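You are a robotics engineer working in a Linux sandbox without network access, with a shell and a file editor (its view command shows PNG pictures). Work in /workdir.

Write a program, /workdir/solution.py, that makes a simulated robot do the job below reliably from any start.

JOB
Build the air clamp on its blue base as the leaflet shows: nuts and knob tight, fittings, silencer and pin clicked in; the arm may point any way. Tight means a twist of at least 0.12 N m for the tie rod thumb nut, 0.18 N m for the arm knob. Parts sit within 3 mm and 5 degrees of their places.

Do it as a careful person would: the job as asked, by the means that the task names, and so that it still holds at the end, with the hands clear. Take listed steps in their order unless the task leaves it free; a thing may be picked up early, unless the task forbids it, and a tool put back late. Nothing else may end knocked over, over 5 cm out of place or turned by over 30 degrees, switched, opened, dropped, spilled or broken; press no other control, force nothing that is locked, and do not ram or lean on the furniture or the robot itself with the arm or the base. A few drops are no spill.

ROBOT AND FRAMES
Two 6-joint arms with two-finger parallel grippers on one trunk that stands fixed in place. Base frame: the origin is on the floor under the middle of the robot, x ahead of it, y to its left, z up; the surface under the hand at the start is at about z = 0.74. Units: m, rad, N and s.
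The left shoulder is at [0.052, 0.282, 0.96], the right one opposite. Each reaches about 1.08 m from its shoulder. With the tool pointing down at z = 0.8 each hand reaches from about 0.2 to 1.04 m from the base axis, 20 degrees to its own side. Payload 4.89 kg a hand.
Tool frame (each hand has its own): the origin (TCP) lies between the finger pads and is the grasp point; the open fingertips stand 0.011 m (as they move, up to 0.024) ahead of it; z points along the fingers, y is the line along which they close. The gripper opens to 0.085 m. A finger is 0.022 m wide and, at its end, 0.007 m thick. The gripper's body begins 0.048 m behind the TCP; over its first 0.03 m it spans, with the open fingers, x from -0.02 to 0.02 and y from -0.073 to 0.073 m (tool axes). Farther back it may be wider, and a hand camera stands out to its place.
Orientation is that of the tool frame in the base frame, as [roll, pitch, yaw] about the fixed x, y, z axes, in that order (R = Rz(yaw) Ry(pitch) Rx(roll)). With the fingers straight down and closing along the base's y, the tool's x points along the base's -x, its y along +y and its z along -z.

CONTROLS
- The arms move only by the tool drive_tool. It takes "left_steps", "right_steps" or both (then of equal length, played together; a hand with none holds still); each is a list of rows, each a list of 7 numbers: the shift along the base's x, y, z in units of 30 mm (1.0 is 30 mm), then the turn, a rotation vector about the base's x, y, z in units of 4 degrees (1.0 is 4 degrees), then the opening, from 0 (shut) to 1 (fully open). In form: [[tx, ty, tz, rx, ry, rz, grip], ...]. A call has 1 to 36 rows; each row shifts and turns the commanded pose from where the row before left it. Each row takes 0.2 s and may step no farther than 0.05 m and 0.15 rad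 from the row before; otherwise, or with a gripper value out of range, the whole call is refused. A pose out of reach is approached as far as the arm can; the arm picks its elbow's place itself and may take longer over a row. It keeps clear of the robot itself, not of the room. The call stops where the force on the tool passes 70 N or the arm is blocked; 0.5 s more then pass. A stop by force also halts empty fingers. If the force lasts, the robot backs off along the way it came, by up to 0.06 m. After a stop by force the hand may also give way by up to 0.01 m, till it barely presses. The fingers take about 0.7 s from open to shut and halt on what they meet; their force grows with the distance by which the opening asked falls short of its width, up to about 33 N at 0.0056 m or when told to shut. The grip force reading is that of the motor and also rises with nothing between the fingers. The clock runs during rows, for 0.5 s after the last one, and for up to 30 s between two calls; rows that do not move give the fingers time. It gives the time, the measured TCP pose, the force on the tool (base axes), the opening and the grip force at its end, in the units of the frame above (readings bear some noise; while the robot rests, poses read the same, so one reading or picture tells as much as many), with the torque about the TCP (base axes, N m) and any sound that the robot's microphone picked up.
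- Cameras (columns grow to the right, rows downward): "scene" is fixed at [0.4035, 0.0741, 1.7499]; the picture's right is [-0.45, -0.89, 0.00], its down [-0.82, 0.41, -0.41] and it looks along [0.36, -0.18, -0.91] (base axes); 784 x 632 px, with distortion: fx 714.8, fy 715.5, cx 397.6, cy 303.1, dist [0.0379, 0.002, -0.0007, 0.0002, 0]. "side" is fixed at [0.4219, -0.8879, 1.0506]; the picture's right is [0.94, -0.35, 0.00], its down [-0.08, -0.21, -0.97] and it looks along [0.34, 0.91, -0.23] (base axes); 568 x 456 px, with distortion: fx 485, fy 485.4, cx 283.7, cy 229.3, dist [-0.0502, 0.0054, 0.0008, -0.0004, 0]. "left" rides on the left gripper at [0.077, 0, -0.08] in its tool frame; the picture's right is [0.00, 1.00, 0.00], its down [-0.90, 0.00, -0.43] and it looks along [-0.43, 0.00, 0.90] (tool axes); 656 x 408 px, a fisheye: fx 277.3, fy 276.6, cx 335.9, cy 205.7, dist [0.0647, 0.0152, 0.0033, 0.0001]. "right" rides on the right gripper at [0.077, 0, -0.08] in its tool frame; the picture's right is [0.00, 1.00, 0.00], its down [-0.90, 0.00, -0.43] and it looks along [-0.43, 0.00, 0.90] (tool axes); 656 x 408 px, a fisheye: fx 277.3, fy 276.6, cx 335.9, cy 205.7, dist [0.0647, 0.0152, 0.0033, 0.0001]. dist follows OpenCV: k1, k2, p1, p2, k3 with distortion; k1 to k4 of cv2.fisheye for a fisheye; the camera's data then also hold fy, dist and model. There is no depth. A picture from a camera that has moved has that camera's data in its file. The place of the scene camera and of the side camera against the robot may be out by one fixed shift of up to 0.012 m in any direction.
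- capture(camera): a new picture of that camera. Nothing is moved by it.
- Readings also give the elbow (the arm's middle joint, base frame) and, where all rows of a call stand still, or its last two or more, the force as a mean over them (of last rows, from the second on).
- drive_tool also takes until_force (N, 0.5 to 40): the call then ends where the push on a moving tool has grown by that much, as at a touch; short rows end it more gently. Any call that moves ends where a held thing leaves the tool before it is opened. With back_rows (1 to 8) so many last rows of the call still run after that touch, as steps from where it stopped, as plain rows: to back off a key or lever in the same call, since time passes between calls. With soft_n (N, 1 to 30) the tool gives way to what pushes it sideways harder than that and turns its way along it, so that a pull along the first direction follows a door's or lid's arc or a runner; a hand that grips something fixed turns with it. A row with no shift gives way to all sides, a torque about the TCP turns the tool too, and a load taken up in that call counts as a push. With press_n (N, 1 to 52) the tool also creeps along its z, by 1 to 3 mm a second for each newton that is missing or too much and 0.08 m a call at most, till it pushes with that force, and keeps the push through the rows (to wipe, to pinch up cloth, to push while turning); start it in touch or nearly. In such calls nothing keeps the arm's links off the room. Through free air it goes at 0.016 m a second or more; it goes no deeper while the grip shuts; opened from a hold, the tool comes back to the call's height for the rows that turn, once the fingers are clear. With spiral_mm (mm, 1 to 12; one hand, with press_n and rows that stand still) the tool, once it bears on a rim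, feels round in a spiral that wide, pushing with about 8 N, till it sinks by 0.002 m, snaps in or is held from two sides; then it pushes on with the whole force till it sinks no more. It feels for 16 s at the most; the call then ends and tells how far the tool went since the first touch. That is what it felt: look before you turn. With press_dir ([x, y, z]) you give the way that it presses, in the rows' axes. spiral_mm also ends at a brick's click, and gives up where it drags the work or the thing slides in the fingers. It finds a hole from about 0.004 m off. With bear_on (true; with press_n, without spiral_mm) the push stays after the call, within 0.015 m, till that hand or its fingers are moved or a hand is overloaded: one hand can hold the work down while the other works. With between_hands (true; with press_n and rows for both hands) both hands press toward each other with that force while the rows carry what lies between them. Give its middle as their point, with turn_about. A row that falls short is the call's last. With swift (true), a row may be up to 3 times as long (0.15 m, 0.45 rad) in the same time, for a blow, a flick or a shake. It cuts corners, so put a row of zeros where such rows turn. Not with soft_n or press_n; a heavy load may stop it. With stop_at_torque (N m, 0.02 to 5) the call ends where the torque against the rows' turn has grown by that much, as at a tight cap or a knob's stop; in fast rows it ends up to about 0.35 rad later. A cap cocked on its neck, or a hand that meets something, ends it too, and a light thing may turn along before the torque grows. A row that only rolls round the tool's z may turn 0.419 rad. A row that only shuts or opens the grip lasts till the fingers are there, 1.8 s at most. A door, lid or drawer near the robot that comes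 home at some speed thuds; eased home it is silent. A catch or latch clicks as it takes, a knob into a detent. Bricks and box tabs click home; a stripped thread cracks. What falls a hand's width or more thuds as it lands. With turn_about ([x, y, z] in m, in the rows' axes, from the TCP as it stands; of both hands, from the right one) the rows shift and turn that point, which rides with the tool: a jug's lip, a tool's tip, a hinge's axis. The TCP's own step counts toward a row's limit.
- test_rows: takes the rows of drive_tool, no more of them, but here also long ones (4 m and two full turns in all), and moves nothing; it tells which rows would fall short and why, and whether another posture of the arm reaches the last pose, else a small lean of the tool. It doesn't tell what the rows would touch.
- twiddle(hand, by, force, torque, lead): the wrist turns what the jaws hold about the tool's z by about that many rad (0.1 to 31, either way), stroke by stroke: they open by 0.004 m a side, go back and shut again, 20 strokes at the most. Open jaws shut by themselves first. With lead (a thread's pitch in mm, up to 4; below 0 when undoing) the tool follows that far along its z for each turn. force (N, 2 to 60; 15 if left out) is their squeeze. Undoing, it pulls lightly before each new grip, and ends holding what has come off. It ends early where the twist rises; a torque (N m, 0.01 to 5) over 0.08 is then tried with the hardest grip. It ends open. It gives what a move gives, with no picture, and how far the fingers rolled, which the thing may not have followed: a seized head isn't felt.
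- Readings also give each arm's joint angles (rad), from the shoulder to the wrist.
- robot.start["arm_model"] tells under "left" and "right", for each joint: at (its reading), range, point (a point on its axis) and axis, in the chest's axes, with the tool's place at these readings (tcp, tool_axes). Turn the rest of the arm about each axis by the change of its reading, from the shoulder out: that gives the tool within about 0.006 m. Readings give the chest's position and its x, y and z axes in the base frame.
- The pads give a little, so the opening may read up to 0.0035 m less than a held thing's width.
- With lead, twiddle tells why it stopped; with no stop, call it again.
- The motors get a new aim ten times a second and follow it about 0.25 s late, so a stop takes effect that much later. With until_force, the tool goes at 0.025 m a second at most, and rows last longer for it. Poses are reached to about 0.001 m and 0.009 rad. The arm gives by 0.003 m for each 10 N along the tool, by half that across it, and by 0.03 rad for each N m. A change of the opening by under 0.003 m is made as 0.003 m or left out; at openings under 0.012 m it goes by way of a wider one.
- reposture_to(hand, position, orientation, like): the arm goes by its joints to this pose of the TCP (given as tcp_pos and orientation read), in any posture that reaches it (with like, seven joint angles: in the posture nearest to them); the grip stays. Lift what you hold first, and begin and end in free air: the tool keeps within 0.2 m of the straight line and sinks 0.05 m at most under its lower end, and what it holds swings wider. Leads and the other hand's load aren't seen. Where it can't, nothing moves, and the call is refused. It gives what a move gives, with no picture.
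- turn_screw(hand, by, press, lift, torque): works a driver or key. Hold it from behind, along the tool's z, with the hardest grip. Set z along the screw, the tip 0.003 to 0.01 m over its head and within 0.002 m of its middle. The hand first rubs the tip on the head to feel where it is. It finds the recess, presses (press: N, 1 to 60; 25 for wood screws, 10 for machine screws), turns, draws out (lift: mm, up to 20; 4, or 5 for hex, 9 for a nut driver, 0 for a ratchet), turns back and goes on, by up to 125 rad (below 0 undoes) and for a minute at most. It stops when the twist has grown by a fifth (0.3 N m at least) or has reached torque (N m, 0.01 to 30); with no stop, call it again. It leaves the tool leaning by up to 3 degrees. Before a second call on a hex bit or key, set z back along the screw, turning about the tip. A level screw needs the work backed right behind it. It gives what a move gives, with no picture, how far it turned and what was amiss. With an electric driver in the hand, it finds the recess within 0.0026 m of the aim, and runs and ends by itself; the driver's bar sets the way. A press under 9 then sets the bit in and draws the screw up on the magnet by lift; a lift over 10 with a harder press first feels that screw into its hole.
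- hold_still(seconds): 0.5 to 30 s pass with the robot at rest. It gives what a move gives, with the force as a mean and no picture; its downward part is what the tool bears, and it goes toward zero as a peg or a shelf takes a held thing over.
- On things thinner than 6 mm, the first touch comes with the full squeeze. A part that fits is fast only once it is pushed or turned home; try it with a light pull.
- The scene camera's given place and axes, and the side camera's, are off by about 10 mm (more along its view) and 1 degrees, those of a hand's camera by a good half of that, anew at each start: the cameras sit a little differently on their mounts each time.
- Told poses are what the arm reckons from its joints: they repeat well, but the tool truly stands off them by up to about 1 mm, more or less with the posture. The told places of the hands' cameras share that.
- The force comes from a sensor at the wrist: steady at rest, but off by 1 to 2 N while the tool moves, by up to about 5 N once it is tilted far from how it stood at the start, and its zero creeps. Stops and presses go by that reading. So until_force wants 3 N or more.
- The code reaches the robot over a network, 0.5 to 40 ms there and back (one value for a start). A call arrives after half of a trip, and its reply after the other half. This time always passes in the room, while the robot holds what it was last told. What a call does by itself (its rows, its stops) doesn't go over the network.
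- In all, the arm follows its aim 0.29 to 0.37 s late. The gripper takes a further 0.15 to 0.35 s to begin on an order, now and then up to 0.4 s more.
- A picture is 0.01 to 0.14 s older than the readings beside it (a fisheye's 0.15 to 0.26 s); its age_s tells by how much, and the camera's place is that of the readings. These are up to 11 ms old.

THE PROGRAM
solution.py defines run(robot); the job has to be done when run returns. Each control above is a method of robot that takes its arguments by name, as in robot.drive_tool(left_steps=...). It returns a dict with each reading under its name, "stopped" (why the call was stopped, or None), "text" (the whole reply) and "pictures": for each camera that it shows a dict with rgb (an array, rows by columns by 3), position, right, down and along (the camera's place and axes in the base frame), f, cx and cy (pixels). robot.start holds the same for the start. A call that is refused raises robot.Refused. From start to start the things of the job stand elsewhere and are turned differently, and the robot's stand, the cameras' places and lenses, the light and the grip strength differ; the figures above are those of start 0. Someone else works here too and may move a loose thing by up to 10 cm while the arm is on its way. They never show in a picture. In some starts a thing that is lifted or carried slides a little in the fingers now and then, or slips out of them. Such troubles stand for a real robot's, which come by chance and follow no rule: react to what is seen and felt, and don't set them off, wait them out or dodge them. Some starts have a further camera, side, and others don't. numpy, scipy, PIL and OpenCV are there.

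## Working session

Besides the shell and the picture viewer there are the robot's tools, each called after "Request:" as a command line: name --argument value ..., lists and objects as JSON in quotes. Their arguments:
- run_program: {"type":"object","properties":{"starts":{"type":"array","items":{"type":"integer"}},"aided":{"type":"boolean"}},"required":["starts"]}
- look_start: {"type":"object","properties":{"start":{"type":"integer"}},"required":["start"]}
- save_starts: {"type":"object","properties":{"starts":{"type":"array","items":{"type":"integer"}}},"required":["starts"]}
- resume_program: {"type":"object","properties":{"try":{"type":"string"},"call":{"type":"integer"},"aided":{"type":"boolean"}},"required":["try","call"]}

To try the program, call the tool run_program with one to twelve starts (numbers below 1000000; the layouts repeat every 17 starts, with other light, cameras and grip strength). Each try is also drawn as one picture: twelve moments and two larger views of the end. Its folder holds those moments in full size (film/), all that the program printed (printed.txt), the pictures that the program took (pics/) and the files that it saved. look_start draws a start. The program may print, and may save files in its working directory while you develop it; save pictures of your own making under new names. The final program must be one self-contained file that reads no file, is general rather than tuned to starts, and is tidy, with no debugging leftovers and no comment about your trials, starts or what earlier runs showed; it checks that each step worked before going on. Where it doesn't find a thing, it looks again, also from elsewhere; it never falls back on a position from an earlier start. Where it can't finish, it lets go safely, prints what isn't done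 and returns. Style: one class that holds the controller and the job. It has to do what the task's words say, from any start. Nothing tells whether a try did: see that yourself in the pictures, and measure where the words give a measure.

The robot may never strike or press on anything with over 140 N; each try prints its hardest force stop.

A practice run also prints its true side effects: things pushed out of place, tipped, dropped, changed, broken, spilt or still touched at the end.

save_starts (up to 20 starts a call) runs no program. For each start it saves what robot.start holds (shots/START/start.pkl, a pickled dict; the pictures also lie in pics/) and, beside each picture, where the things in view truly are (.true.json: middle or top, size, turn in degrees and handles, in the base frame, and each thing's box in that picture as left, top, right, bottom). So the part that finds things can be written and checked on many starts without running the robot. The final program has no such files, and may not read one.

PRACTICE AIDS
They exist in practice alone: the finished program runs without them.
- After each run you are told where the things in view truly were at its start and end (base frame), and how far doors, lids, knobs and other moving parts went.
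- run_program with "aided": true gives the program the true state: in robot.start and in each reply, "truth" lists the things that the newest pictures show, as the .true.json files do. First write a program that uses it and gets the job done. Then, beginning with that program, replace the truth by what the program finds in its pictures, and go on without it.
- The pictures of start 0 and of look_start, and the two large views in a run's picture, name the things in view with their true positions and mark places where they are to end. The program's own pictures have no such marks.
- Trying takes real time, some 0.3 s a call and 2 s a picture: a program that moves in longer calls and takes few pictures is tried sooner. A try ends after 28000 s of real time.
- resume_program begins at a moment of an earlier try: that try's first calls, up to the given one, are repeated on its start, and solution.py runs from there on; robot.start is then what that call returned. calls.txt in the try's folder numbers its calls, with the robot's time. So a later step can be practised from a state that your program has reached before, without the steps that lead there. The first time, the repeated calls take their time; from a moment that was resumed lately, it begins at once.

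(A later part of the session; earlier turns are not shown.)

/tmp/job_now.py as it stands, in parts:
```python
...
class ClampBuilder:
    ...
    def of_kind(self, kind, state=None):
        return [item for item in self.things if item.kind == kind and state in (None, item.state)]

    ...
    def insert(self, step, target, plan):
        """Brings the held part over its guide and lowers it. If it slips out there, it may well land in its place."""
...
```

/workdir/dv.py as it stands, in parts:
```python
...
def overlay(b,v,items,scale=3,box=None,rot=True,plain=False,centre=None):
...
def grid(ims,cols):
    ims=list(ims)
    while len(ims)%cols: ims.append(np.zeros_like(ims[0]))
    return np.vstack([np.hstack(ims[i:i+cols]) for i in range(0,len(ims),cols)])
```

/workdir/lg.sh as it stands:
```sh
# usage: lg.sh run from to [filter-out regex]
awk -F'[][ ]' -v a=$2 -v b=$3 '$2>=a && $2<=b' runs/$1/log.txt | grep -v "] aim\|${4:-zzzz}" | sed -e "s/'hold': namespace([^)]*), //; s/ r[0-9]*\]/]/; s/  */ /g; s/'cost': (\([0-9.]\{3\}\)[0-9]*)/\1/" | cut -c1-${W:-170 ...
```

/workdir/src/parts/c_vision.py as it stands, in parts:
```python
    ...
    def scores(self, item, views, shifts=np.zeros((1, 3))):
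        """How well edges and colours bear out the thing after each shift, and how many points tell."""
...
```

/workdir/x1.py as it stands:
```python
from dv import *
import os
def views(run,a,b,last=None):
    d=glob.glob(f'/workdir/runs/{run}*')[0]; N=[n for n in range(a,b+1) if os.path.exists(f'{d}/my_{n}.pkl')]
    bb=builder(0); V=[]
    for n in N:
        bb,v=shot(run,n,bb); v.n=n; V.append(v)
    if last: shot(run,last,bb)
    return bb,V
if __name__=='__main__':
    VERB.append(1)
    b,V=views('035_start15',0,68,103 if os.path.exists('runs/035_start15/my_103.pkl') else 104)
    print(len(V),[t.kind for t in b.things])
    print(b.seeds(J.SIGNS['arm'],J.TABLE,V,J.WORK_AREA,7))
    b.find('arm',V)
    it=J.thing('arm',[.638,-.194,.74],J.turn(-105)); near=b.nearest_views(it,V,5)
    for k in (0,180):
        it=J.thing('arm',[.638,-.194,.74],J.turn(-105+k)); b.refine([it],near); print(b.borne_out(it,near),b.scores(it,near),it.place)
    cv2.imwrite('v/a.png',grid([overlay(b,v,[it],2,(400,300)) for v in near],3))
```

Request:
run_program --starts '[11,21,22,23,24,25,26,27,28,29,30,31]' --aided true

```text
start 11: the program ran to its end; ended at 1434 s after 664 calls; force stops 0; side effects: none; picture: runs/038_start11/film.png
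truly, at the start (base frame, m): cylinder gasket middle [0.815, 0.245, 0.755], turned -90.0 degrees; cylinder gasket middle [0.904, 0.242, 0.755], turned -91.0 degrees; buffer ring middle [0.89, 0.065, 0.744], turned -128.0 degrees; buffer ring middle [0.767, 0.336, 0.744], turned 175.0 degrees; cylinder barrel middle [0.771, 0.115, 0.765], turned -1.0 degrees; piston rod middle [0.984, 0.097, 0.8], turned -35.0 degrees; piston ring middle [0.689, -0.01, 0.744], turned 52.0 degrees; cylinder head middle [0.665, -0.101, 0.749], turned 145.0 degrees; rod bush middle [0.952, -0.234, 0.752], turned 26.0 degrees; rod wiper middle [0.741, 0.058, 0.744], turned 2.0 degrees; clamp arm middle [0.725, 0.219, 0.747], turned 105.0 degrees; tie rod thumb nut middle [0.898, -0.322, 0.751], turned -20.0 degrees; tie rod thumb nut middle [0.627, -0.379, 0.751], turned 51.0 degrees; tie rod thumb nut middle [0.803, -0.479, 0.751], turned -46.0 degrees; tie rod thumb nut middle [0.677, -0.297, 0.751], turned 42.0 degrees; arm knob middle [0.848, -0.207, 0.749], turned 88.0 degrees
truly, at the end (base frame, m): cylinder gasket middle [0.864, -0.06, 0.767], turned -91.0 degrees; cylinder gasket middle [0.864, -0.06, 0.82], turned -90.0 degrees; buffer ring middle [0.864, -0.061, 0.8], turned 150.0 degrees; buffer ring middle [0.864, -0.06, 0.77], turned 176.0 degrees; cylinder barrel middle [0.864, -0.061, 0.794], turned 90.0 degrees; piston rod middle [0.864, -0.06, 0.834], turned -88.0 degrees; piston ring middle [0.864, -0.061, 0.792], turned 0.0 degrees; cylinder head middle [0.864, -0.06, 0.831], turned 90.0 degrees; rod bush middle [0.864, -0.06, 0.836], turned 29.0 degrees; rod wiper middle [0.864, -0.059, 0.852], turned -12.0 degrees; clamp arm middle [0.86, -0.031, 0.874],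 turned 98.0 degrees; tie rod thumb nut middle [0.883, -0.024, 0.851], turned -12.0 degrees; tie rod thumb nut middle [0.845, -0.024, 0.851], turned 14.0 degrees; tie rod thumb nut middle [0.845, -0.096, 0.851], turned -10.0 degrees; tie rod thumb nut middle [0.883, -0.096, 0.851], turned -16.0 degrees; arm knob middle [0.864, -0.059, 0.891], turned -32.0 degrees
13 407 TROUBLE the nut slipped out of the fingers
The air clamp is built.
calls 664 real 2334 cpu 134

start 21: the program ran to its end; ended at 1172 s after 510 calls; force stops 0; side effects: none; picture: runs/038_start21/film.png
truly, at the start (base frame, m): cylinder gasket middle [0.815, 0.245, 0.755], turned -90.0 degrees; cylinder gasket middle [0.899, 0.24, 0.755], turned -89.0 degrees; buffer ring middle [0.616, -0.036, 0.744], turned -145.0 degrees; buffer ring middle [0.722, 0.079, 0.744], turned 156.0 degrees; cylinder barrel middle [0.965, 0.118, 0.765], turned 55.0 degrees; piston rod middle [0.648, 0.09, 0.8], turned 145.0 degrees; piston ring middle [0.794, 0.094, 0.744], turned -28.0 degrees; cylinder head middle [0.902, -0.213, 0.749], turned 117.0 degrees; rod bush middle [0.646, -0.152, 0.752], turned -82.0 degrees; rod wiper middle [0.801, -0.276, 0.744], turned -6.0 degrees; clamp arm middle [0.995, -0.094, 0.747], turned -115.0 degrees; tie rod thumb nut middle [0.622, -0.299, 0.751], turned -35.0 degrees; tie rod thumb nut middle [0.709, -0.084, 0.751], turned -121.0 degrees; tie rod thumb nut middle [0.84, -0.44, 0.751], turned -25.0 degrees; tie rod thumb nut middle [0.74, -0.048, 0.751], turned 168.0 degrees; arm knob middle [0.987, -0.248, 0.749], turned 145.0 degrees
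truly, at the end (base frame, m): cylinder gasket middle [0.864, -0.06, 0.82], turned -90.0 degrees; cylinder gasket middle [0.864, -0.06, 0.767], turned -90.0 degrees; buffer ring middle [0.864, -0.06, 0.8], turned -166.0 degrees; buffer ring middle [0.864, -0.061, 0.77], turned -158.0 degrees; cylinder barrel middle [0.864, -0.061, 0.794], turned 90.0 degrees; piston rod middle [0.864, -0.06, 0.834], turned 130.0 degrees; piston ring middle [0.864, -0.06, 0.792], turned -51.0 degrees; cylinder head middle [0.865, -0.06, 0.831], turned 90.0 degrees; rod bush middle [0.864, -0.061, 0.836], turned -82.0 degrees; rod wiper middle [0.864, -0.06, 0.852], turned 39.0 degrees; clamp arm middle [0.995, -0.094, 0.747], turned -115.0 degrees; tie rod thumb nut middle [0.692, -0.286, 0.747], turned 167.0 degrees; tie rod thumb nut middle [0.845, -0.096, 0.851], turned -134.0 degrees; tie rod thumb nut middle [0.883, -0.096, 0.851], turned -57.0 degrees; tie rod thumb nut middle [0.883, -0.024, 0.851], turned 170.0 degrees; arm knob middle [0.795, 0.075, 0.749], turned 160.0 degrees
10 229 TROUBLE the nut slipped out of the fingers
13 465 TROUBLE no nut can be taken
13 467 TROUBLE no nut can be taken
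13 475 TROUBLE no nut can be taken
13 483 TROUBLE no nut can be taken
13 491 TROUBLE no nut can be taken
13 499 TROUBLE no nut can be taken
13 507 TROUBLE no nut can be taken
Stopped, as no nut can be taken. Not done: nut, arm, knob, silencer, fitting, fitting, pin
calls 510 real 1741 cpu 159

start 22: the program ran to its end; ended at 1476 s after 655 calls; force stops 0; side effects: none; picture: runs/038_start22/film.png
truly, at the start (base frame, m): cylinder gasket middle [0.815, 0.145, 0.755], turned -90.0 degrees; cylinder gasket middle [0.901, 0.144, 0.755], turned -90.0 degrees; buffer ring middle [0.637, 0.265, 0.744], turned -45.0 degrees; buffer ring middle [1.001, -0.083, 0.744], turned 1.0 degrees; cylinder barrel middle [1.043, 0.12, 0.765], turned -81.0 degrees; piston rod middle [0.704, 0.006, 0.8], turned -161.0 degrees; piston ring middle [0.847, 0.265, 0.744], turned 74.0 degrees; cylinder head middle [0.805, 0.014, 0.749], turned 82.0 degrees; rod bush middle [0.67, -0.574, 0.752], turned 142.0 degrees; rod wiper middle [0.676, -0.339, 0.744], turned 141.0 degrees; clamp arm middle [0.688, -0.207, 0.747], turned -122.0 degrees; tie rod thumb nut middle [0.662, -0.455, 0.751], turned -163.0 degrees; tie rod thumb nut middle [0.726, -0.297, 0.751], turned -19.0 degrees; tie rod thumb nut middle [1.01, -0.199, 0.751], turned 86.0 degrees; tie rod thumb nut middle [0.621, -0.424, 0.751], turned 20.0 degrees; arm knob middle [0.711, -0.078, 0.749], turned 96.0 degrees
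truly, at the end (base frame, m): cylinder gasket middle [0.864, -0.162, 0.767], turned -90.0 degrees; cylinder gasket middle [0.863, -0.161, 0.82], turned -90.0 degrees; buffer ring middle [0.864, -0.161, 0.77], turned -16.0 degrees; buffer ring middle [0.864, -0.162, 0.8], turned 15.0 degrees; cylinder barrel middle [0.864, -0.161, 0.794], turned -90.0 degrees; piston rod middle [0.864, -0.161, 0.834], turned -178.0 degrees; piston ring middle [0.864, -0.162, 0.792], turned 45.0 degrees; cylinder head middle [0.864, -0.161, 0.831], turned 90.0 degrees; rod bush middle [0.864, -0.161, 0.836], turned -167.0 degrees; rod wiper middle [0.863, -0.16, 0.852], turned 163.0 degrees; clamp arm middle [0.859, -0.132, 0.875], turned 98.0 degrees; tie rod thumb nut middle [0.882, -0.125, 0.851], turned -143.0 degrees; tie rod thumb nut middle [0.882, -0.197, 0.851], turned -70.0 degrees; tie rod thumb nut middle [0.844, -0.125, 0.851], turned 53.0 degrees; tie rod thumb nut middle [0.844, -0.197, 0.851], turned 47.0 degrees; arm knob middle [0.864, -0.16, 0.891], turned -29.0 degrees
The air clamp is built.
calls 655 real 2447 cpu 98

start 23: the program ran to its end; ended at 1424 s after 656 calls; force stops 0; side effects: none; picture: runs/038_start23/film.png
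truly, at the start (base frame, m): cylinder gasket middle [0.818, 0.147, 0.755], turned -94.0 degrees; cylinder gasket middle [0.904, 0.143, 0.755], turned -88.0 degrees; buffer ring middle [0.875, -0.039, 0.744], turned 138.0 degrees; buffer ring middle [1.053, 0.206, 0.744], turned -170.0 degrees; cylinder barrel middle [0.761, -0.02, 0.765], turned 117.0 degrees; piston rod middle [0.804, -0.347, 0.8], turned 158.0 degrees; piston ring middle [0.831, 0.235, 0.744], turned 108.0 degrees; cylinder head middle [0.682, -0.192, 0.749], turned -117.0 degrees; rod bush middle [0.911, -0.381, 0.752], turned -118.0 degrees; rod wiper middle [0.618, -0.47, 0.744], turned 11.0 degrees; clamp arm middle [0.673, -0.306, 0.747], turned -96.0 degrees; tie rod thumb nut middle [1.028, -0.502, 0.751], turned 22.0 degrees; tie rod thumb nut middle [0.799, -0.51, 0.751], turned 22.0 degrees; tie rod thumb nut middle [0.803, -0.454, 0.751], turned 130.0 degrees; tie rod thumb nut middle [1.006, -0.442, 0.751], turned -10.0 degrees; arm knob middle [0.639, -0.419, 0.749], turned 45.0 degrees
truly, at the end (base frame, m): cylinder gasket middle [0.864, -0.16, 0.767], turned -90.0 degrees; cylinder gasket middle [0.864, -0.161, 0.82], turned -90.0 degrees; buffer ring middle [0.864, -0.16, 0.77], turned -151.0 degrees; buffer ring middle [0.864, -0.161, 0.8], turned -166.0 degrees; cylinder barrel middle [0.864, -0.161, 0.794], turned -90.0 degrees; piston rod middle [0.864, -0.161, 0.834], turned -179.0 degrees; piston ring middle [0.864, -0.161, 0.792], turned 82.0 degrees; cylinder head middle [0.864, -0.161, 0.831], turned -90.0 degrees; rod bush middle [0.864, -0.16, 0.836], turned -90.0 degrees; rod wiper middle [0.864, -0.16, 0.852], turned 39.0 degrees; clamp arm middle [0.861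, -0.131, 0.875], turned 97.0 degrees; tie rod thumb nut middle [0.845, -0.124, 0.851], turned 3.0 degrees; tie rod thumb nut middle [0.883, -0.196, 0.851], turned -16.0 degrees; tie rod thumb nut middle [0.845, -0.196, 0.851], turned 163.0 degrees; tie rod thumb nut middle [0.883, -0.124, 0.851], turned 37.0 degrees; arm knob middle [0.864, -0.16, 0.891], turned 4.0 degrees
12 329 TROUBLE the nut is not where it was
15 471 TROUBLE the knob slipped out of the fingers
The air clamp is built.
calls 656 real 2322 cpu 130

start 24: the program ran to its end; ended at 1449 s after 643 calls; force stops 0; side effects: none; picture: runs/038_start24/film.png
truly, at the start (base frame, m): cylinder gasket middle [0.813, 0.347, 0.755], turned -94.0 degrees; cylinder gasket middle [0.903, 0.349, 0.755], turned -91.0 degrees; buffer ring middle [0.818, 0.259, 0.744], turned -100.0 degrees; buffer ring middle [0.676, 0.354, 0.744], turned 121.0 degrees; cylinder barrel middle [0.987, 0.292, 0.765], turned -81.0 degrees; piston rod middle [0.89, 0.434, 0.8], turned 91.0 degrees; piston ring middle [0.777, 0.17, 0.744], turned 176.0 degrees; cylinder head middle [0.736, 0.079, 0.749], turned 77.0 degrees; rod bush middle [0.65, -0.295, 0.752], turned 9.0 degrees; rod wiper middle [0.658, 0.055, 0.744], turned 30.0 degrees; clamp arm middle [0.746, -0.05, 0.747], turned 87.0 degrees; tie rod thumb nut middle [0.929, 0.183, 0.751], turned -24.0 degrees; tie rod thumb nut middle [0.625, -0.142, 0.751], turned 103.0 degrees; tie rod thumb nut middle [0.935, -0.202, 0.751], turned 113.0 degrees; tie rod thumb nut middle [0.88, -0.152, 0.751], turned 33.0 degrees; arm knob middle [0.866, -0.253, 0.749], turned 33.0 degrees
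truly, at the end (base frame, m): cylinder gasket middle [0.864, 0.039, 0.767], turned 90.0 degrees; cylinder gasket middle [0.864, 0.039, 0.82], turned -89.0 degrees; buffer ring middle [0.864, 0.04, 0.77], turned -176.0 degrees; buffer ring middle [0.864, 0.039, 0.8], turned 125.0 degrees; cylinder barrel middle [0.864, 0.039, 0.794], turned -90.0 degrees; piston rod middle [0.864, 0.039, 0.834], turned 73.0 degrees; piston ring middle [0.864, 0.04, 0.792], turned -168.0 degrees; cylinder head middle [0.864, 0.039, 0.831], turned 90.0 degrees; rod bush middle [0.864, 0.039, 0.836], turned 41.0 degrees; rod wiper middle [0.864, 0.038, 0.852], turned 29.0 degrees; clamp arm middle [0.858, 0.01, 0.875], turned -101.0 degrees; tie rod thumb nut middle [0.883, 0.004, 0.851], turned -70.0 degrees; tie rod thumb nut middle [0.845, 0.004, 0.851], turned 148.0 degrees; tie rod thumb nut middle [0.883, 0.076, 0.851], turned 125.0 degrees; tie rod thumb nut middle [0.845, 0.076, 0.851], turned -2.0 degrees; arm knob middle [0.864, 0.038, 0.891], turned -51.0 degrees
The air clamp is built.
calls 643 real 2326 cpu 107

start 25: the program ran to its end; ended at 1535 s after 660 calls; force stops 0; side effects: none; picture: runs/038_start25/film.png
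truly, at the start (base frame, m): cylinder gasket middle [0.818, 0.342, 0.755], turned -92.0 degrees; cylinder gasket middle [0.903, 0.345, 0.755], turned -90.0 degrees; buffer ring middle [0.754, 0.306, 0.744], turned -149.0 degrees; buffer ring middle [0.681, 0.334, 0.744], turned 150.0 degrees; cylinder barrel middle [0.933, 0.192, 0.765], turned 26.0 degrees; piston rod middle [0.721, 0.485, 0.8], turned 15.0 degrees; piston ring middle [0.797, 0.493, 0.744], turned 37.0 degrees; cylinder head middle [0.781, 0.185, 0.749], turned -165.0 degrees; rod bush middle [0.857, -0.348, 0.752], turned -58.0 degrees; rod wiper middle [0.798, -0.156, 0.744], turned 39.0 degrees; clamp arm middle [0.678, 0.182, 0.747], turned -63.0 degrees; tie rod thumb nut middle [0.874, -0.289, 0.751], turned -89.0 degrees; tie rod thumb nut middle [0.942, -0.068, 0.751], turned -91.0 degrees; tie rod thumb nut middle [0.978, -0.285, 0.751], turned -165.0 degrees; tie rod thumb nut middle [0.767, -0.217, 0.751], turned -17.0 degrees; arm knob middle [0.762, -0.436, 0.749], turned -136.0 degrees
truly, at the end (base frame, m): cylinder gasket middle [0.864, 0.039, 0.767], turned 90.0 degrees; cylinder gasket middle [0.864, 0.039, 0.82], turned -90.0 degrees; buffer ring middle [0.864, 0.04, 0.77], turned 139.0 degrees; buffer ring middle [0.864, 0.039, 0.8], turned 133.0 degrees; cylinder barrel middle [0.864, 0.039, 0.794], turned -90.0 degrees; piston rod middle [0.864, 0.039, 0.834], turned -16.0 degrees; piston ring middle [0.864, 0.039, 0.792], turned 6.0 degrees; cylinder head middle [0.864, 0.039, 0.831], turned 90.0 degrees; rod bush middle [0.864, 0.038, 0.836], turned -34.0 degrees; rod wiper middle [0.864, 0.038, 0.852], turned 37.0 degrees; clamp arm middle [0.859, 0.01, 0.875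], turned -101.0 degrees; tie rod thumb nut middle [0.845, 0.004, 0.851], turned -71.0 degrees; tie rod thumb nut middle [0.845, 0.076, 0.851], turned -140.0 degrees; tie rod thumb nut middle [0.883, 0.075, 0.851], turned -143.0 degrees; tie rod thumb nut middle [0.883, 0.003, 0.851], turned 24.0 degrees; arm knob middle [0.864, 0.038, 0.891], turned 145.0 degrees
13 394 TROUBLE the nut is not where it was
The air clamp is built.
calls 660 real 2379 cpu 136

start 26: the program ran to its end; ended at 1422 s after 641 calls; force stops 0; side effects: none; picture: runs/038_start26/film.png
truly, at the start (base frame, m): cylinder gasket middle [0.814, 0.348, 0.755], turned -89.0 degrees; cylinder gasket middle [0.894, 0.344, 0.755], turned -84.0 degrees; buffer ring middle [0.782, 0.272, 0.744], turned -90.0 degrees; buffer ring middle [0.75, 0.453, 0.744], turned 58.0 degrees; cylinder barrel middle [0.696, 0.166, 0.765], turned -82.0 degrees; piston rod middle [0.644, 0.058, 0.8], turned -75.0 degrees; piston ring middle [0.702, 0.292, 0.744], turned 142.0 degrees; cylinder head middle [0.913, 0.191, 0.749], turned 134.0 degrees; rod bush middle [0.868, -0.264, 0.752], turned 121.0 degrees; rod wiper middle [0.797, -0.309, 0.744], turned 99.0 degrees; clamp arm middle [0.661, -0.089, 0.747], turned -63.0 degrees; tie rod thumb nut middle [0.824, 0.213, 0.751], turned -168.0 degrees; tie rod thumb nut middle [1.054, -0.184, 0.751], turned -3.0 degrees; tie rod thumb nut middle [0.824, -0.159, 0.751], turned 105.0 degrees; tie rod thumb nut middle [1.05, -0.227, 0.751], turned 68.0 degrees; arm knob middle [0.701, 0.011, 0.749], turned 166.0 degrees
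truly, at the end (base frame, m): cylinder gasket middle [0.864, 0.04, 0.767], turned 90.0 degrees; cylinder gasket middle [0.864, 0.04, 0.82], turned 90.0 degrees; buffer ring middle [0.864, 0.039, 0.8], turned -154.0 degrees; buffer ring middle [0.864, 0.04, 0.77], turned -34.0 degrees; cylinder barrel middle [0.864, 0.039, 0.794], turned -90.0 degrees; piston rod middle [0.864, 0.039, 0.834], turned -108.0 degrees; cylinder head middle [0.863, 0.04, 0.831], turned 90.0 degrees; rod bush middle [0.864, 0.039, 0.836], turned 168.0 degrees; rod wiper middle [0.864, 0.039, 0.852], turned 123.0 degrees; clamp arm middle [0.858, 0.011, 0.875], turned -102.0 degrees; tie rod thumb nut middle [0.883, 0.004, 0.851], turned 145.0 degrees; tie rod thumb nut middle [0.845, 0.076, 0.851], turned -26.0 degrees; tie rod thumb nut middle [0.845, 0.004, 0.851], turned 105.0 degrees; tie rod thumb nut middle [0.883, 0.076, 0.851], turned 93.0 degrees; arm knob middle [0.864, 0.039, 0.891], turned 40.0 degrees; pressure pin middle [0.852, -0.021, 0.877], turned -12.0 degrees
The air clamp is built.
calls 641 real 2338 cpu 101

start 27: the program ran to its end; ended at 1401 s after 649 calls; force stops 0; side effects: none; picture: runs/038_start27/film.png
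truly, at the start (base frame, m): cylinder gasket middle [0.815, 0.295, 0.755], turned -90.0 degrees; cylinder gasket middle [0.907, 0.292, 0.755], turned -87.0 degrees; buffer ring middle [0.649, 0.344, 0.744], turned -34.0 degrees; buffer ring middle [0.715, 0.332, 0.744], turned -72.0 degrees; cylinder barrel middle [0.853, 0.117, 0.765], turned 21.0 degrees; piston rod middle [0.694, 0.269, 0.8], turned -162.0 degrees; piston ring middle [0.738, 0.017, 0.744], turned -116.0 degrees; cylinder head middle [0.742, 0.444, 0.749], turned -11.0 degrees; rod bush middle [0.872, -0.143, 0.752], turned -33.0 degrees; rod wiper middle [0.679, 0.039, 0.744], turned -83.0 degrees; clamp arm middle [0.657, -0.105, 0.747], turned 148.0 degrees; tie rod thumb nut middle [0.956, -0.348, 0.751], turned -172.0 degrees; tie rod thumb nut middle [0.975, -0.076, 0.751], turned -32.0 degrees; tie rod thumb nut middle [0.655, -0.269, 0.751], turned 155.0 degrees; tie rod thumb nut middle [0.92, -0.232, 0.751], turned -156.0 degrees; arm knob middle [0.814, -0.208, 0.749], turned 163.0 degrees
truly, at the end (base frame, m): cylinder gasket middle [0.865, -0.01, 0.82], turned -90.0 degrees; cylinder gasket middle [0.864, -0.009, 0.767], turned -90.0 degrees; buffer ring middle [0.864, -0.01, 0.77], turned -130.0 degrees; buffer ring middle [0.864, -0.01, 0.8], turned -90.0 degrees; cylinder barrel middle [0.865, -0.01, 0.794], turned -90.0 degrees; piston rod middle [0.864, -0.01, 0.834], turned 179.0 degrees; piston ring middle [0.864, -0.01, 0.792], turned -120.0 degrees; cylinder head middle [0.864, -0.011, 0.831], turned -90.0 degrees; rod bush middle [0.864, -0.01, 0.836], turned -11.0 degrees; rod wiper middle [0.864, -0.01, 0.852], turned -79.0 degrees; clamp arm middle [0.862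, 0.019, 0.875], turned 95.0 degrees; tie rod thumb nut middle [0.883, 0.026, 0.851], turned -161.0 degrees; tie rod thumb nut middle [0.845, 0.026, 0.851], turned -52.0 degrees; tie rod thumb nut middle [0.845, -0.046, 0.851], turned 174.0 degrees; tie rod thumb nut middle [0.883, -0.046, 0.851], turned 155.0 degrees; arm knob middle [0.864, -0.009, 0.891], turned 53.0 degrees
7 179 TROUBLE the head is not where it was
The air clamp is built.
calls 649 real 2302 cpu 103

start 28: the program ran to its end; ended at 1747 s after 661 calls; force stops 0; side effects: none; picture: runs/038_start28/film.png
truly, at the start (base frame, m): cylinder gasket middle [0.815, 0.245, 0.755], turned -90.0 degrees; cylinder gasket middle [0.904, 0.241, 0.755], turned -91.0 degrees; buffer ring middle [0.89, 0.064, 0.744], turned -128.0 degrees; buffer ring middle [0.767, 0.336, 0.744], turned 175.0 degrees; cylinder barrel middle [0.771, 0.115, 0.765], turned -1.0 degrees; piston rod middle [0.984, 0.097, 0.8], turned -35.0 degrees; piston ring middle [0.689, -0.011, 0.744], turned 52.0 degrees; cylinder head middle [0.665, -0.102, 0.749], turned 145.0 degrees; rod bush middle [0.952, -0.234, 0.752], turned 26.0 degrees; rod wiper middle [0.741, 0.058, 0.744], turned 2.0 degrees; clamp arm middle [0.725, 0.219, 0.747], turned 105.0 degrees; tie rod thumb nut middle [0.898, -0.323, 0.751], turned -20.0 degrees; tie rod thumb nut middle [0.627, -0.379, 0.751], turned 51.0 degrees; tie rod thumb nut middle [0.803, -0.48, 0.751], turned -46.0 degrees; tie rod thumb nut middle [0.677, -0.298, 0.751], turned 42.0 degrees; arm knob middle [0.848, -0.207, 0.749], turned 88.0 degrees
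truly, at the end (base frame, m): cylinder gasket middle [0.866, -0.062, 0.767], turned -88.0 degrees; cylinder gasket middle [0.904, 0.241, 0.755], turned -91.0 degrees; buffer ring middle [0.89, 0.064, 0.744], turned -128.0 degrees; buffer ring middle [0.866, -0.062, 0.77], turned -136.0 degrees; cylinder barrel middle [0.866, -0.061, 0.794], turned 91.0 degrees; piston rod middle [0.882, -0.051, 0.836], turned -46.0 degrees; piston ring middle [0.689, -0.011, 0.744], turned 52.0 degrees; cylinder head middle [0.665, -0.102, 0.749], turned 145.0 degrees; rod bush middle [0.952, -0.234, 0.752], turned 26.0 degrees; rod wiper middle [0.741, 0.058, 0.744], turned 2.0 degrees; clamp arm middle [0.725, 0.219, 0.747], turned 105.0 degrees; tie rod thumb nut middle [0.898, -0.323, 0.751], turned -20.0 degrees; tie rod thumb nut middle [0.627, -0.379, 0.751], turned 51.0 degrees; tie rod thumb nut middle [0.803, -0.48, 0.751], turned -46.0 degrees; tie rod thumb nut middle [0.677, -0.298, 0.751], turned 42.0 degrees; arm knob middle [0.848, -0.207, 0.749], turned 88.0 degrees
0 83 TROUBLE the buffer ring is not where it was
3 157 TROUBLE the piston rod is not in its seat
3 240 TROUBLE the piston rod was not found
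3 318 TROUBLE the piston rod was not found
3 406 TROUBLE the piston rod was not found
3 488 TROUBLE the piston rod was not found
3 576 TROUBLE the piston rod was not found
3 658 TROUBLE the piston rod was not found
Stopped, as the piston rod was not found. Not done: piston rod, piston ring, buffer ring, gasket, head, bush, wiper, nut, nut, nut, nut, arm, knob, silencer, fitting, fitting, pin
calls 661 real 2003 cpu 464

start 29: the program ran to its end; ended at 1588 s after 707 calls; force stops 0; side effects: none; picture: runs/038_start29/film.png
truly, at the start (base frame, m): cylinder gasket middle [0.819, 0.196, 0.755], turned -92.0 degrees; cylinder gasket middle [0.906, 0.196, 0.755], turned -90.0 degrees; buffer ring middle [0.856, -0.262, 0.744], turned -110.0 degrees; buffer ring middle [0.655, -0.129, 0.744], turned -124.0 degrees; cylinder barrel middle [0.948, 0.061, 0.765], turned 14.0 degrees; piston rod middle [0.664, 0.05, 0.8], turned -68.0 degrees; piston ring middle [0.778, 0.329, 0.744], turned -19.0 degrees; cylinder head middle [0.824, 0.051, 0.749], turned 72.0 degrees; rod bush middle [0.63, -0.183, 0.752], turned 81.0 degrees; rod wiper middle [0.818, -0.402, 0.744], turned -121.0 degrees; clamp arm middle [0.708, -0.212, 0.747], turned -23.0 degrees; tie rod thumb nut middle [0.73, -0.095, 0.751], turned -100.0 degrees; tie rod thumb nut middle [0.727, 0.076, 0.751], turned -3.0 degrees; tie rod thumb nut middle [0.89, -0.381, 0.751], turned -68.0 degrees; tie rod thumb nut middle [0.952, -0.148, 0.751], turned -102.0 degrees; arm knob middle [0.643, -0.338, 0.749], turned 156.0 degrees
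truly, at the end (base frame, m): cylinder gasket middle [0.864, -0.11, 0.767], turned -90.0 degrees; cylinder gasket middle [0.864, -0.111, 0.82], turned -89.0 degrees; buffer ring middle [0.865, -0.111, 0.8], turned -105.0 degrees; buffer ring middle [0.864, -0.111, 0.77], turned -58.0 degrees; cylinder barrel middle [0.864, -0.11, 0.794], turned 90.0 degrees; piston rod middle [0.865, -0.11, 0.834], turned -88.0 degrees; piston ring middle [0.865, -0.111, 0.792], turned -53.0 degrees; cylinder head middle [0.865, -0.11, 0.831], turned 90.0 degrees; rod bush middle [0.865, -0.11, 0.836], turned 93.0 degrees; rod wiper middle [0.865, -0.11, 0.852], turned -90.0 degrees; clamp arm middle [0.861, -0.081, 0.875], turned 97.0 degrees; tie rod thumb nut middle [0.845, -0.146, 0.851], turned -99.0 degrees; tie rod thumb nut middle [0.883, -0.146, 0.851], turned -80.0 degrees; tie rod thumb nut middle [0.883, -0.074, 0.851], turned -55.0 degrees; tie rod thumb nut middle [0.845, -0.074, 0.851], turned 30.0 degrees; arm knob middle [0.865, -0.109, 0.891], turned 57.0 degrees
19 609 TROUBLE the pin slipped out of the fingers
19 646 TROUBLE the pin is not where it was
The air clamp is built.
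calls 707 real 2470 cpu 145

start 30: the program ran to its end; ended at 1362 s after 525 calls; force stops 0; side effects: none; picture: runs/038_start30/film.png
truly, at the start (base frame, m): cylinder gasket middle [0.825, 0.345, 0.755], turned -89.0 degrees; cylinder gasket middle [0.903, 0.344, 0.755], turned -98.0 degrees; buffer ring middle [0.971, 0.082, 0.744], turned -105.0 degrees; buffer ring middle [0.808, 0.47, 0.744], turned -161.0 degrees; cylinder barrel middle [0.897, 0.193, 0.765], turned 167.0 degrees; piston rod middle [0.801, -0.143, 0.8], turned -130.0 degrees; piston ring middle [0.758, 0.223, 0.744], turned 112.0 degrees; cylinder head middle [0.656, 0.317, 0.749], turned 46.0 degrees; rod bush middle [0.659, -0.278, 0.752], turned -54.0 degrees; rod wiper middle [0.851, -0.277, 0.744], turned -27.0 degrees; clamp arm middle [0.651, 0.0, 0.747], turned -10.0 degrees; tie rod thumb nut middle [0.95, 0.131, 0.751], turned -173.0 degrees; tie rod thumb nut middle [0.67, -0.19, 0.751], turned -2.0 degrees; tie rod thumb nut middle [0.909, -0.066, 0.751], turned 161.0 degrees; tie rod thumb nut middle [0.898, -0.183, 0.751], turned 115.0 degrees; arm knob middle [0.864, -0.119, 0.749], turned -63.0 degrees
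truly, at the end (base frame, m): cylinder gasket middle [0.825, 0.345, 0.755], turned -89.0 degrees; cylinder gasket middle [0.863, 0.039, 0.767], turned 90.0 degrees; buffer ring middle [0.971, 0.082, 0.744], turned -105.0 degrees; buffer ring middle [0.864, 0.039, 0.77], turned 109.0 degrees; cylinder barrel middle [0.864, 0.039, 0.794], turned 90.0 degrees; piston rod middle [0.863, 0.04, 0.834], turned -115.0 degrees; piston ring middle [0.758, 0.223, 0.744], turned 112.0 degrees; cylinder head middle [0.656, 0.317, 0.749], turned 46.0 degrees; rod bush middle [0.659, -0.278, 0.752], turned -54.0 degrees; rod wiper middle [0.851, -0.277, 0.744], turned -27.0 degrees; clamp arm middle [0.651, 0.0, 0.747], turned -10.0 degrees; tie rod thumb nut middle [0.95, 0.131, 0.751], turned -173.0 degrees; tie rod thumb nut middle [0.67, -0.19, 0.751], turned -2.0 degrees; tie rod thumb nut middle [0.909, -0.066, 0.751], turned 161.0 degrees; tie rod thumb nut middle [0.898, -0.183, 0.751], turned 115.0 degrees; arm knob middle [0.864, -0.119, 0.749], turned -63.0 degrees
3 132 TROUBLE the piston rod is not in its seat
3 137 TROUBLE the piston rod is not where it was
3 212 TROUBLE the piston rod was not found
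3 288 TROUBLE the piston rod was not found
3 364 TROUBLE the piston rod was not found
3 446 TROUBLE the piston rod was not found
3 522 TROUBLE the piston rod was not found
Stopped, as the piston rod was not found. Not done: piston rod, piston ring, buffer ring, gasket, head, bush, wiper, nut, nut, nut, nut, arm, knob, silencer, fitting, fitting, pin
calls 525 real 1630 cpu 359

start 31: the program ran to its end; ended at 1383 s after 633 calls; force stops 0; side effects: none; picture: runs/038_start31/film.png
truly, at the start (base frame, m): cylinder gasket middle [0.817, 0.24, 0.755], turned -93.0 degrees; cylinder gasket middle [0.903, 0.245, 0.755], turned -90.0 degrees; buffer ring middle [0.722, -0.064, 0.744], turned 167.0 degrees; buffer ring middle [0.929, 0.134, 0.744], turned 60.0 degrees; cylinder barrel middle [0.965, -0.072, 0.765], turned 94.0 degrees; piston rod middle [0.669, 0.063, 0.8], turned -124.0 degrees; piston ring middle [0.717, 0.235, 0.744], turned -3.0 degrees; cylinder head middle [0.825, 0.086, 0.749], turned 88.0 degrees; rod bush middle [0.755, -0.115, 0.752], turned -85.0 degrees; rod wiper middle [0.837, -0.167, 0.744], turned -43.0 degrees; clamp arm middle [0.667, -0.37, 0.747], turned -37.0 degrees; tie rod thumb nut middle [0.727, 0.031, 0.751], turned -119.0 degrees; tie rod thumb nut middle [0.754, -0.02, 0.751], turned 81.0 degrees; tie rod thumb nut middle [0.815, -0.344, 0.751], turned -78.0 degrees; tie rod thumb nut middle [0.664, -0.23, 0.751], turned -56.0 degrees; arm knob middle [0.78, -0.266, 0.749], turned 48.0 degrees
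truly, at the end (base frame, m): cylinder gasket middle [0.864, -0.061, 0.82], turned -91.0 degrees; cylinder gasket middle [0.864, -0.06, 0.767], turned -90.0 degrees; buffer ring middle [0.864, -0.061, 0.77], turned -135.0 degrees; buffer ring middle [0.864, -0.062, 0.8], turned 16.0 degrees; cylinder barrel middle [0.864, -0.061, 0.794], turned 89.0 degrees; piston rod middle [0.864, -0.061, 0.834], turned -177.0 degrees; piston ring middle [0.864, -0.062, 0.792], turned -74.0 degrees; cylinder head middle [0.864, -0.061, 0.831], turned 90.0 degrees; rod bush middle [0.864, -0.061, 0.836], turned -84.0 degrees; rod wiper middle [0.864, -0.06, 0.852], turned -56.0 degrees; clamp arm middle [0.86, -0.032, 0.875], turned 98.0 degrees; tie rod thumb nut middle [0.845, -0.024, 0.851], turned 152.0 degrees; tie rod thumb nut middle [0.883, -0.025, 0.851], turned 78.0 degrees; tie rod thumb nut middle [0.845, -0.096, 0.851], turned -54.0 degrees; tie rod thumb nut middle [0.883, -0.097, 0.851], turned -105.0 degrees; arm knob middle [0.864, -0.06, 0.891], turned -64.0 degrees
The air clamp is built.
calls 633 real 2232 cpu 110
```

```bash
cd /workdir; echo 28; W=240 ./lg.sh 038_start28 125 175; echo 30;  W=240 ./lg.sh 038_start30 108 150; echo 21; W=300 ./lg.sh 038_start21 225 245;  W=300 ./lg.sh 038_start21 425 470
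```

```text
28
[126 296s] gripped barrel 54.00 54.00
[127 296s] truth-est (([-0.84 , -0.271, 0. ]), 0.0, 0)
[127 296s] slide barrel 0.86 2.14
[130 304s] truth-est (([ 0.334, -0.982, -0. ]), 90.0, 0)
[130 304s] slide barrel 1.18 2.51
[132 311s] touch barrel [-0.404 0.286 0. ] [0.0, -0.1, -1.7] 0
[135 314s] follow barrel 1 [ 0.046 -0.105 -0. ] -0.25 2.38
[135 314s] truth-est (([0.13 , 0.204, 0. ]), 90.0, 0)
[135 314s] seated barrel 0.00 2.40
[135 314s] === STEP 3 piston rod MB 340
[135 314s] plan piston rod [0.984 0.097 0.74 ] 1.76 left take [ 0.977 0.099 0.834 -14.999 18. ] put [ 0.857 -0.056 0.868 -30.025 18. ] 0 aside 0.00
[138 327s] confirm piston rod 1.60 [ 1.65 -0.519 0. ] 0.00
[141 332s] gripped piston rod 14.00 14.00
[142 332s] truth-est (([-1.746, 0.128, 0.001]), -35.0, 0)
[142 332s] slide piston rod 0.12 1.92
[145 339s] truth-est (([-1.679, 0.102, 0.201]), -50.0, 0)
[145 339s] slide piston rod 1.35 1.82
[147 344s] touch piston rod [ 1.074 0.006 -1.326] [-0.6, -0.4, 1.8] 0
[150 348s] follow barrel 1 [-0.279 0.765 -0. ] -1.02 1.94
[150 348s] truth-est (([-0.87 , 1.204, 0. ]), -50.0, 0)
[150 348s] seated piston rod 10.00 0.55
[156 361s] truth-est (([-0.87 , 1.204, 0. ]), -50.0, 0)
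[156 361s] seated piston rod 14.00 0.45
[157 361s] LOST piston rod [ 0.864 -0.06 0.788] [([0.863, -0.059, 0.834], -50.0, 0)]
[157 361s] TROUBLE the piston rod is not in its seat
[165 377s] fallen piston rod [(0.46, ([ 936., -224., 776.]), 102)]
[172 409s] fallen piston rod []
30
[109 254s] touch barrel [ 0.438 -0.268 -0.4 ] [1.8, 0.5, 1.0] 0
[112 258s] follow barrel 1 [ 0.201 -0.811 -0. ] -0.15 2.45
[112 258s] truth-est (([ 0.05 , -0.667, -0. ]), 90.0, 0)
[112 258s] seated barrel -1.00 2.49
[112 258s] === STEP 3 piston rod MB 338
[112 258s] plan piston rod [ 0.801 -0.143 0.74 ] 0.73 left take [ 0.798 -0.141 0.834 -29.997 10. ] put [ 0.86 0.041 0.868 -15.007 10. ] 0 aside 0.00
[114 264s] confirm piston rod 1.89 [ 0.723 -0.288 0. ] 0.00
[117 269s] gripped piston rod 13.60 14.00
[118 269s] truth-est (([-0.953, 0.142, -0. ]), -130.0, 0)
[118 269s] slide piston rod -1.10 2.15
[121 276s] truth-est (([-0.964, 0.056, 0.312]), -115.0, 0)
[121 276s] slide piston rod 1.21 2.07
[123 282s] touch piston rod [1.048 0.411 1.584] [1.1, -0.4, 1.5] 0
[126 285s] follow barrel 1 [-0.775 -0.139 -0. ] -0.24 1.91
[126 285s] truth-est (([-0.95 , 0.333, -0. ]), -115.0, 0)
[126 285s] seated piston rod 11.00 0.67
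[132 298s] truth-est (([-0.95 , 0.333, -0. ]), -115.0, 0)
[132 298s] seated piston rod 17.00 0.60
[132 298s] TROUBLE the piston rod is not in its seat
[134 301s] plan piston rod [0.863 0.04 0.791] 0.46 left take [ 0.861 0.04 0.884 -15.007 5. ] put [ 0.862 0.04 0.867 -15.007 5. ] 0 aside 0.00
[136 305s] confirm piston rod 0.50 [-1.321 0.42 -0. ] -0.01
[137 305s] LOST piston rod [0.863 0.04 0.791] [([0.863, 0.04, 0.834], -115.0, 0)]
[137 305s] TROUBLE the piston rod is not where it was
[145 321s] fallen piston rod []
21
[225 498s] gripped nut 15.50 15.70
[226 498s] truth-est (([ 0.101, -0.451, -0. ]), -35.0, 0)
[226 498s] slide nut -0.73 1.60
[228 502s] CALL drive_tool stopped in row 7 (right hand): the held thing left the tool; the commanded pose is now the measured one None
[229 502s] LOST nut [ 0.696 -0.232 0.791] [([0.692, -0.286, 0.747], 167.0, 90), ([0.709, -0.084, 0.751], -121.0, 0), ([0.84, -0.44, 0.751], -25.0, 0), ([0.74, -0.048, 0.751], 168.0, 0)]
[229 502s] TROUBLE the nut slipped out of the fingers
[237 517s] confirm fitting 1.85 [-0.368 0.044 -0. ] -0.00
[237 517s] fallen nut [(1.38, ([ 693., -286., 748.]), 90), (0.6, ([706., -99., 763.]), 4), (0.57, ([ 815., -335., 751.]), 92), (0.45, ([ 597., -365., 751.]), 93)]
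[243 551s] fallen nut [(1.28, ([ 693., -286., 748.]), 90), (0.43, ([ 700., -314., 748.]), 90)]
[243 551s] plan nut [ 0.709 -0.084 0.74 ] 0.38 right take [ 0.708 -0.085 0.776 14.999 3. ] put [ 0.844 -0.096 0.882 15.002 3. ] 0 aside 0.00
[245 564s] confirm nut 1.61 [-0.682 0.226 -0. ] -0.00
[425 949s] gripped fitting 14.90 15.00
[426 949s] truth-est None
[426 949s] slide fitting 0.66 1.38
[427 951s] set down fitting [ 0.72 -0.15 0.776 15.002 0. ] [0. 0. 1.] 0
[431 960s] plan silencer [ 0.725 -0.39 0.761] 0.00 right take [ 0.725 -0.39 0.796 -2.061 0. ] put None 0 aside 0.00
[433 968s] confirm silencer 2.06 [-1.265 0.206 0. ] -2.14
[436 973s] gripped silencer 13.90 13.80
[437 973s] truth-est None
[437 973s] slide silencer 0 0.03
[438 974s] set down silencer [ 0.719 -0.075 0.775 15.002 0. ] [0. 0. 1.] 0
[442 986s] plan pin [ 0.817 -0.33 0.74 ] 0.00 right take [ 0.817 -0.33 0.791 -0.001 0. ] put None 0 aside 0.00
[444 993s] confirm pin 1.94 [-0.377 0.255 -0. ] -0.00
[447 999s] gripped pin 15.50 16.00
[448 999s] truth-est None
[448 999s] slide pin 0 0.54
[449 1000s] set down pin [ 0.72 0.025 0.791 30.002 0. ] [0. 0. 1.] 0
[453 1012s] plan knob [ 0.988 -0.248 0.74 ] 1.26 right take [ 0.986 -0.249 0.771 15. 7. ] put None 0 aside 0.00
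[455 1023s] confirm knob 2.78 [-0.774 0.509 0. ] 0.00
[458 1028s] gripped knob 27.70 27.40
[459 1028s] truth-est (([-0.563, -0.166, 0. ]), 145.0, 0)
[459 1028s] slide knob 0.49 2.36
[460 1030s] set down knob [ 0.792 0.074 0.771 30.002 7. ] [0. 0. 1.] 0
[465 1046s] TROUBLE no nut can be taken
[467 1054s] TROUBLE no nut can be taken
```

```bash
cd /workdir && grep -h "seated" runs/03[678]*/log.txt | awk '{k=$5; if ($5=="buffer"||$5=="piston") {k=$5"_"$6; r=$7; w=$8} else {r=$6; w=$7}; a[k]=a[k]" "r"/"w} END {for (k in a) print k, a[k]}' | cut -c1-900
```

```text
wiper  0.00/2.15 1.00/2.07 -1.00/2.23 0.00/2.31 -1.00/1.69 0.00/2.32 -1.00/1.94 2.00/2.09 -1.00/2.20 2.00/2.28 1.00/2.08 1.00/2.29 0.00/2.28 0.00/1.99 0.00/2.23 1.00/2.45 3.00/2.19 1.00/2.25 -1.00/1.89 -1.00/2.09 1.00/2.42 0.00/2.42
barrel  0.00/2.71 0.00/2.71 -1.00/2.87 0.00/2.37 0.00/2.86 -1.00/2.85 0.00/2.70 0.00/3.01 1.00/2.46 0.00/3.00 0.00/2.49 0.00/2.63 -1.00/2.57 -4.00/3.25 -1.00/3.04 -1.00/2.41 0.00/2.51 0.00/2.87 0.00/2.66 -1.00/2.79 0.00/2.40 0.00/2.64 -1.00/2.49 1.00/2.79
gasket  -2.00/2.94 -2.00/2.92 -2.00/3.32 -3.00/0.00 -1.00/2.92 -2.00/3.25 -1.00/3.14 -4.00/0.00 -1.00/3.08 -2.00/3.25 -2.00/2.88 -1.00/3.27 -4.00/0.00 -2.00/2.97 -1.00/3.05 -4.00/0.00 -1.00/2.86 -3.00/0.00 -2.00/3.08 -3.00/0.00 -1.00/2.88 -2.00/3.20 -2.00/2.79 -2.00/3.20 -2.00/2.59 -1.00/3.13 -3.00/0.00 -2.00/2.97 -2.00/3.18 -1.00/2.75 -3.00/0.00 -1.00/3.15 -2.00/3.14 -2.00/3.20 -2.00/2.85 -1.00/3.28 -2.00/2.79 -2.00/3.16 -1.00/3.05 -2.00/3.26 -2.00/2.73 0.00/2.95 -4.00/0.00 -1.00/2.98 -2.00/3.35 -2.00/3.02 -1.00/3.00 -4.00/0.00 -1.00/2.93 -2.00/3.25 -3.00/0.00 -1.00/2.95 -1.00/3.05 -1.00/2.95 -2.00/2.87 -1.00/3.33 -2.00/3.25 -1.00/2.89
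arm  -4.00/2.17 -4.00/1.91 -4.00/2.19 -4.00/2.09 -1.00/1.51 -4.00/2.01 -4.00/2.20 -1.00/2.22 -4.00/2.29 -3.00/2.26 -4.00/2.09 -4.00/2.09 -2.00/2.03 -2.00/2.20 -2.00/1.73 -3.00/2.00 -4.00/1.78 -2.00/1.84 -4.00/1.98 -4.00/2.21
bush  0.00/2.24 0.00/2.41 2.00/2.46 0.00/2.12 0.00/2.49 3.00/2.20 3.00/2.19 1.00/2.22 0.00/2.50 2.00/2.28 -1.00/2.55 -1.00/2.52 0.00/2.35 0.00/2.26 -1.00/2.71 1.00/2.29 2.00/2.02 0.00/2.47 0.00/2.31 1.00/2.34 4.00/2.26 2.00/2.37
piston_ring  1.00/3.00 1.00/2.56 3.00/3.02 0.00/2.08 2.00/2.29 1.00/2.89 0.00/2.78 1.00/2.85 1.00/3.02 -2.00/2.68 1.00/2.62 -1.00/2.88 0.00/2.98 0.00/2.60 1.00/3.03 0.00/3.10 -1.00/2.50 -1.00/3.11 0.00/2.64 0.00/2.74 2.00/2.91 0.00/2.48
piston_rod  -1.00/1.38 -1.00/0.89 1.00/1.20 1.00/1.28 1.00/1.37 -2.00/0.98 0.00/1.29 0.00/1.10 1.00/1.39 12.00/0.67 0.00/1.19 0.00/1.61 2.00/1.25 4.00/1.08 0.00/1.28 -1.00/1.26 1.00/1.24 0.00/1.40 -1.00/1.04 1.00/1.00 3.00/1.03 10.00/0.55 14.00/0.45 0.00/1.19 11.00/0.67 17.00/0.60 -1.00/1.33
buffer_ring  -1.00/3.24 2.00/2.25 0.00/3.04 -1.00/2.79 -1.00/3.34 1.00/3.07 1.00/2.75 0.00/3.25 3.00/2.78 0.00/2.80 -3.00/2.73 1.00/2.05 -1.00/2.89 -2.00/3.32 4.00/2.46 1.00/3.18 3.00/2.39 0.00/3.19 -1.00/2.96 -1.00/2.55 2.00/2.76 0.00/3.14 1.00/2.65 1.00/2.78 1.00/3.04 -1.00/3.23 1.00/2.50 -1.00/3.30 -1.00/2.79 0.00/3.24 2.00/2.34 0.00/3.26 2.00/1.25 0.00/2.46 -3.00/2.89 1.00/2.73 -1.00/3.04 1.00/3.07 0.00/2.79 0.00/2.52 1.00/2.56 -1.00/3.24 1.00/3.19 1.00/2.97 1.00/2.90 0.00/2.82 4.00/2.35
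head  -1.00/2.69 0.00/2.48 -1.00/2.57 -2.00/2.75 0.00/2.47 0.00/2.34 -1.00/2.65 0.00/2.68 1.00/2.43 -4.00/2.63 -1.00/2.47 -2.00/2.56 -1.00/2.62 0.00/2.61 -2.00/2.21 -1.00/2.61 0.00/2.22 -2.00/2.67 -1.00/2.59 1.00/2.59 0.00/2.63 -1.00/2.60
```

```bash
cd /workdir && cat > /tmp/q2.py <<'E'
import sys; sys.path.insert(0,'/workdir')
from dv import *
from x1 import views
ims=[]
for run,a,c in (('038_start28',150,156),('038_start30',126,132)):
    b,V=views(run,a,c,a)
    it=b.of_kind('piston rod')[0]; print(it.place,it.state)
    e,col,n=b.scores(it,V,np.outer(np.arange(-4,24,2),[0,0,.001])); print(e,'\n',col,n)
    for v in V: ims.append(overlay(b,v,[it],2,(330,420)))
cv2.imwrite('v/a.png',grid(ims,4))
E
python /tmp/q2.py
```

```text
[ 0.864 -0.06   0.774] inside
[0.177 0.227 0.291 0.254 0.168 0.149 0.178 0.161 0.15  0.14  0.141 0.13  0.074 0.049] 
 [0.45  0.491 0.489 0.502 0.544 0.569 0.586 0.642 0.672 0.683 0.645 0.644 0.606 0.614] 227
[0.864 0.04  0.774] inside
[0.278 0.295 0.298 0.296 0.232 0.226 0.208 0.194 0.188 0.18  0.253 0.207 0.167 0.157] 
 [0.511 0.492 0.503 0.522 0.554 0.585 0.603 0.61  0.62  0.626 0.626 0.628 0.614 0.607] 274
```

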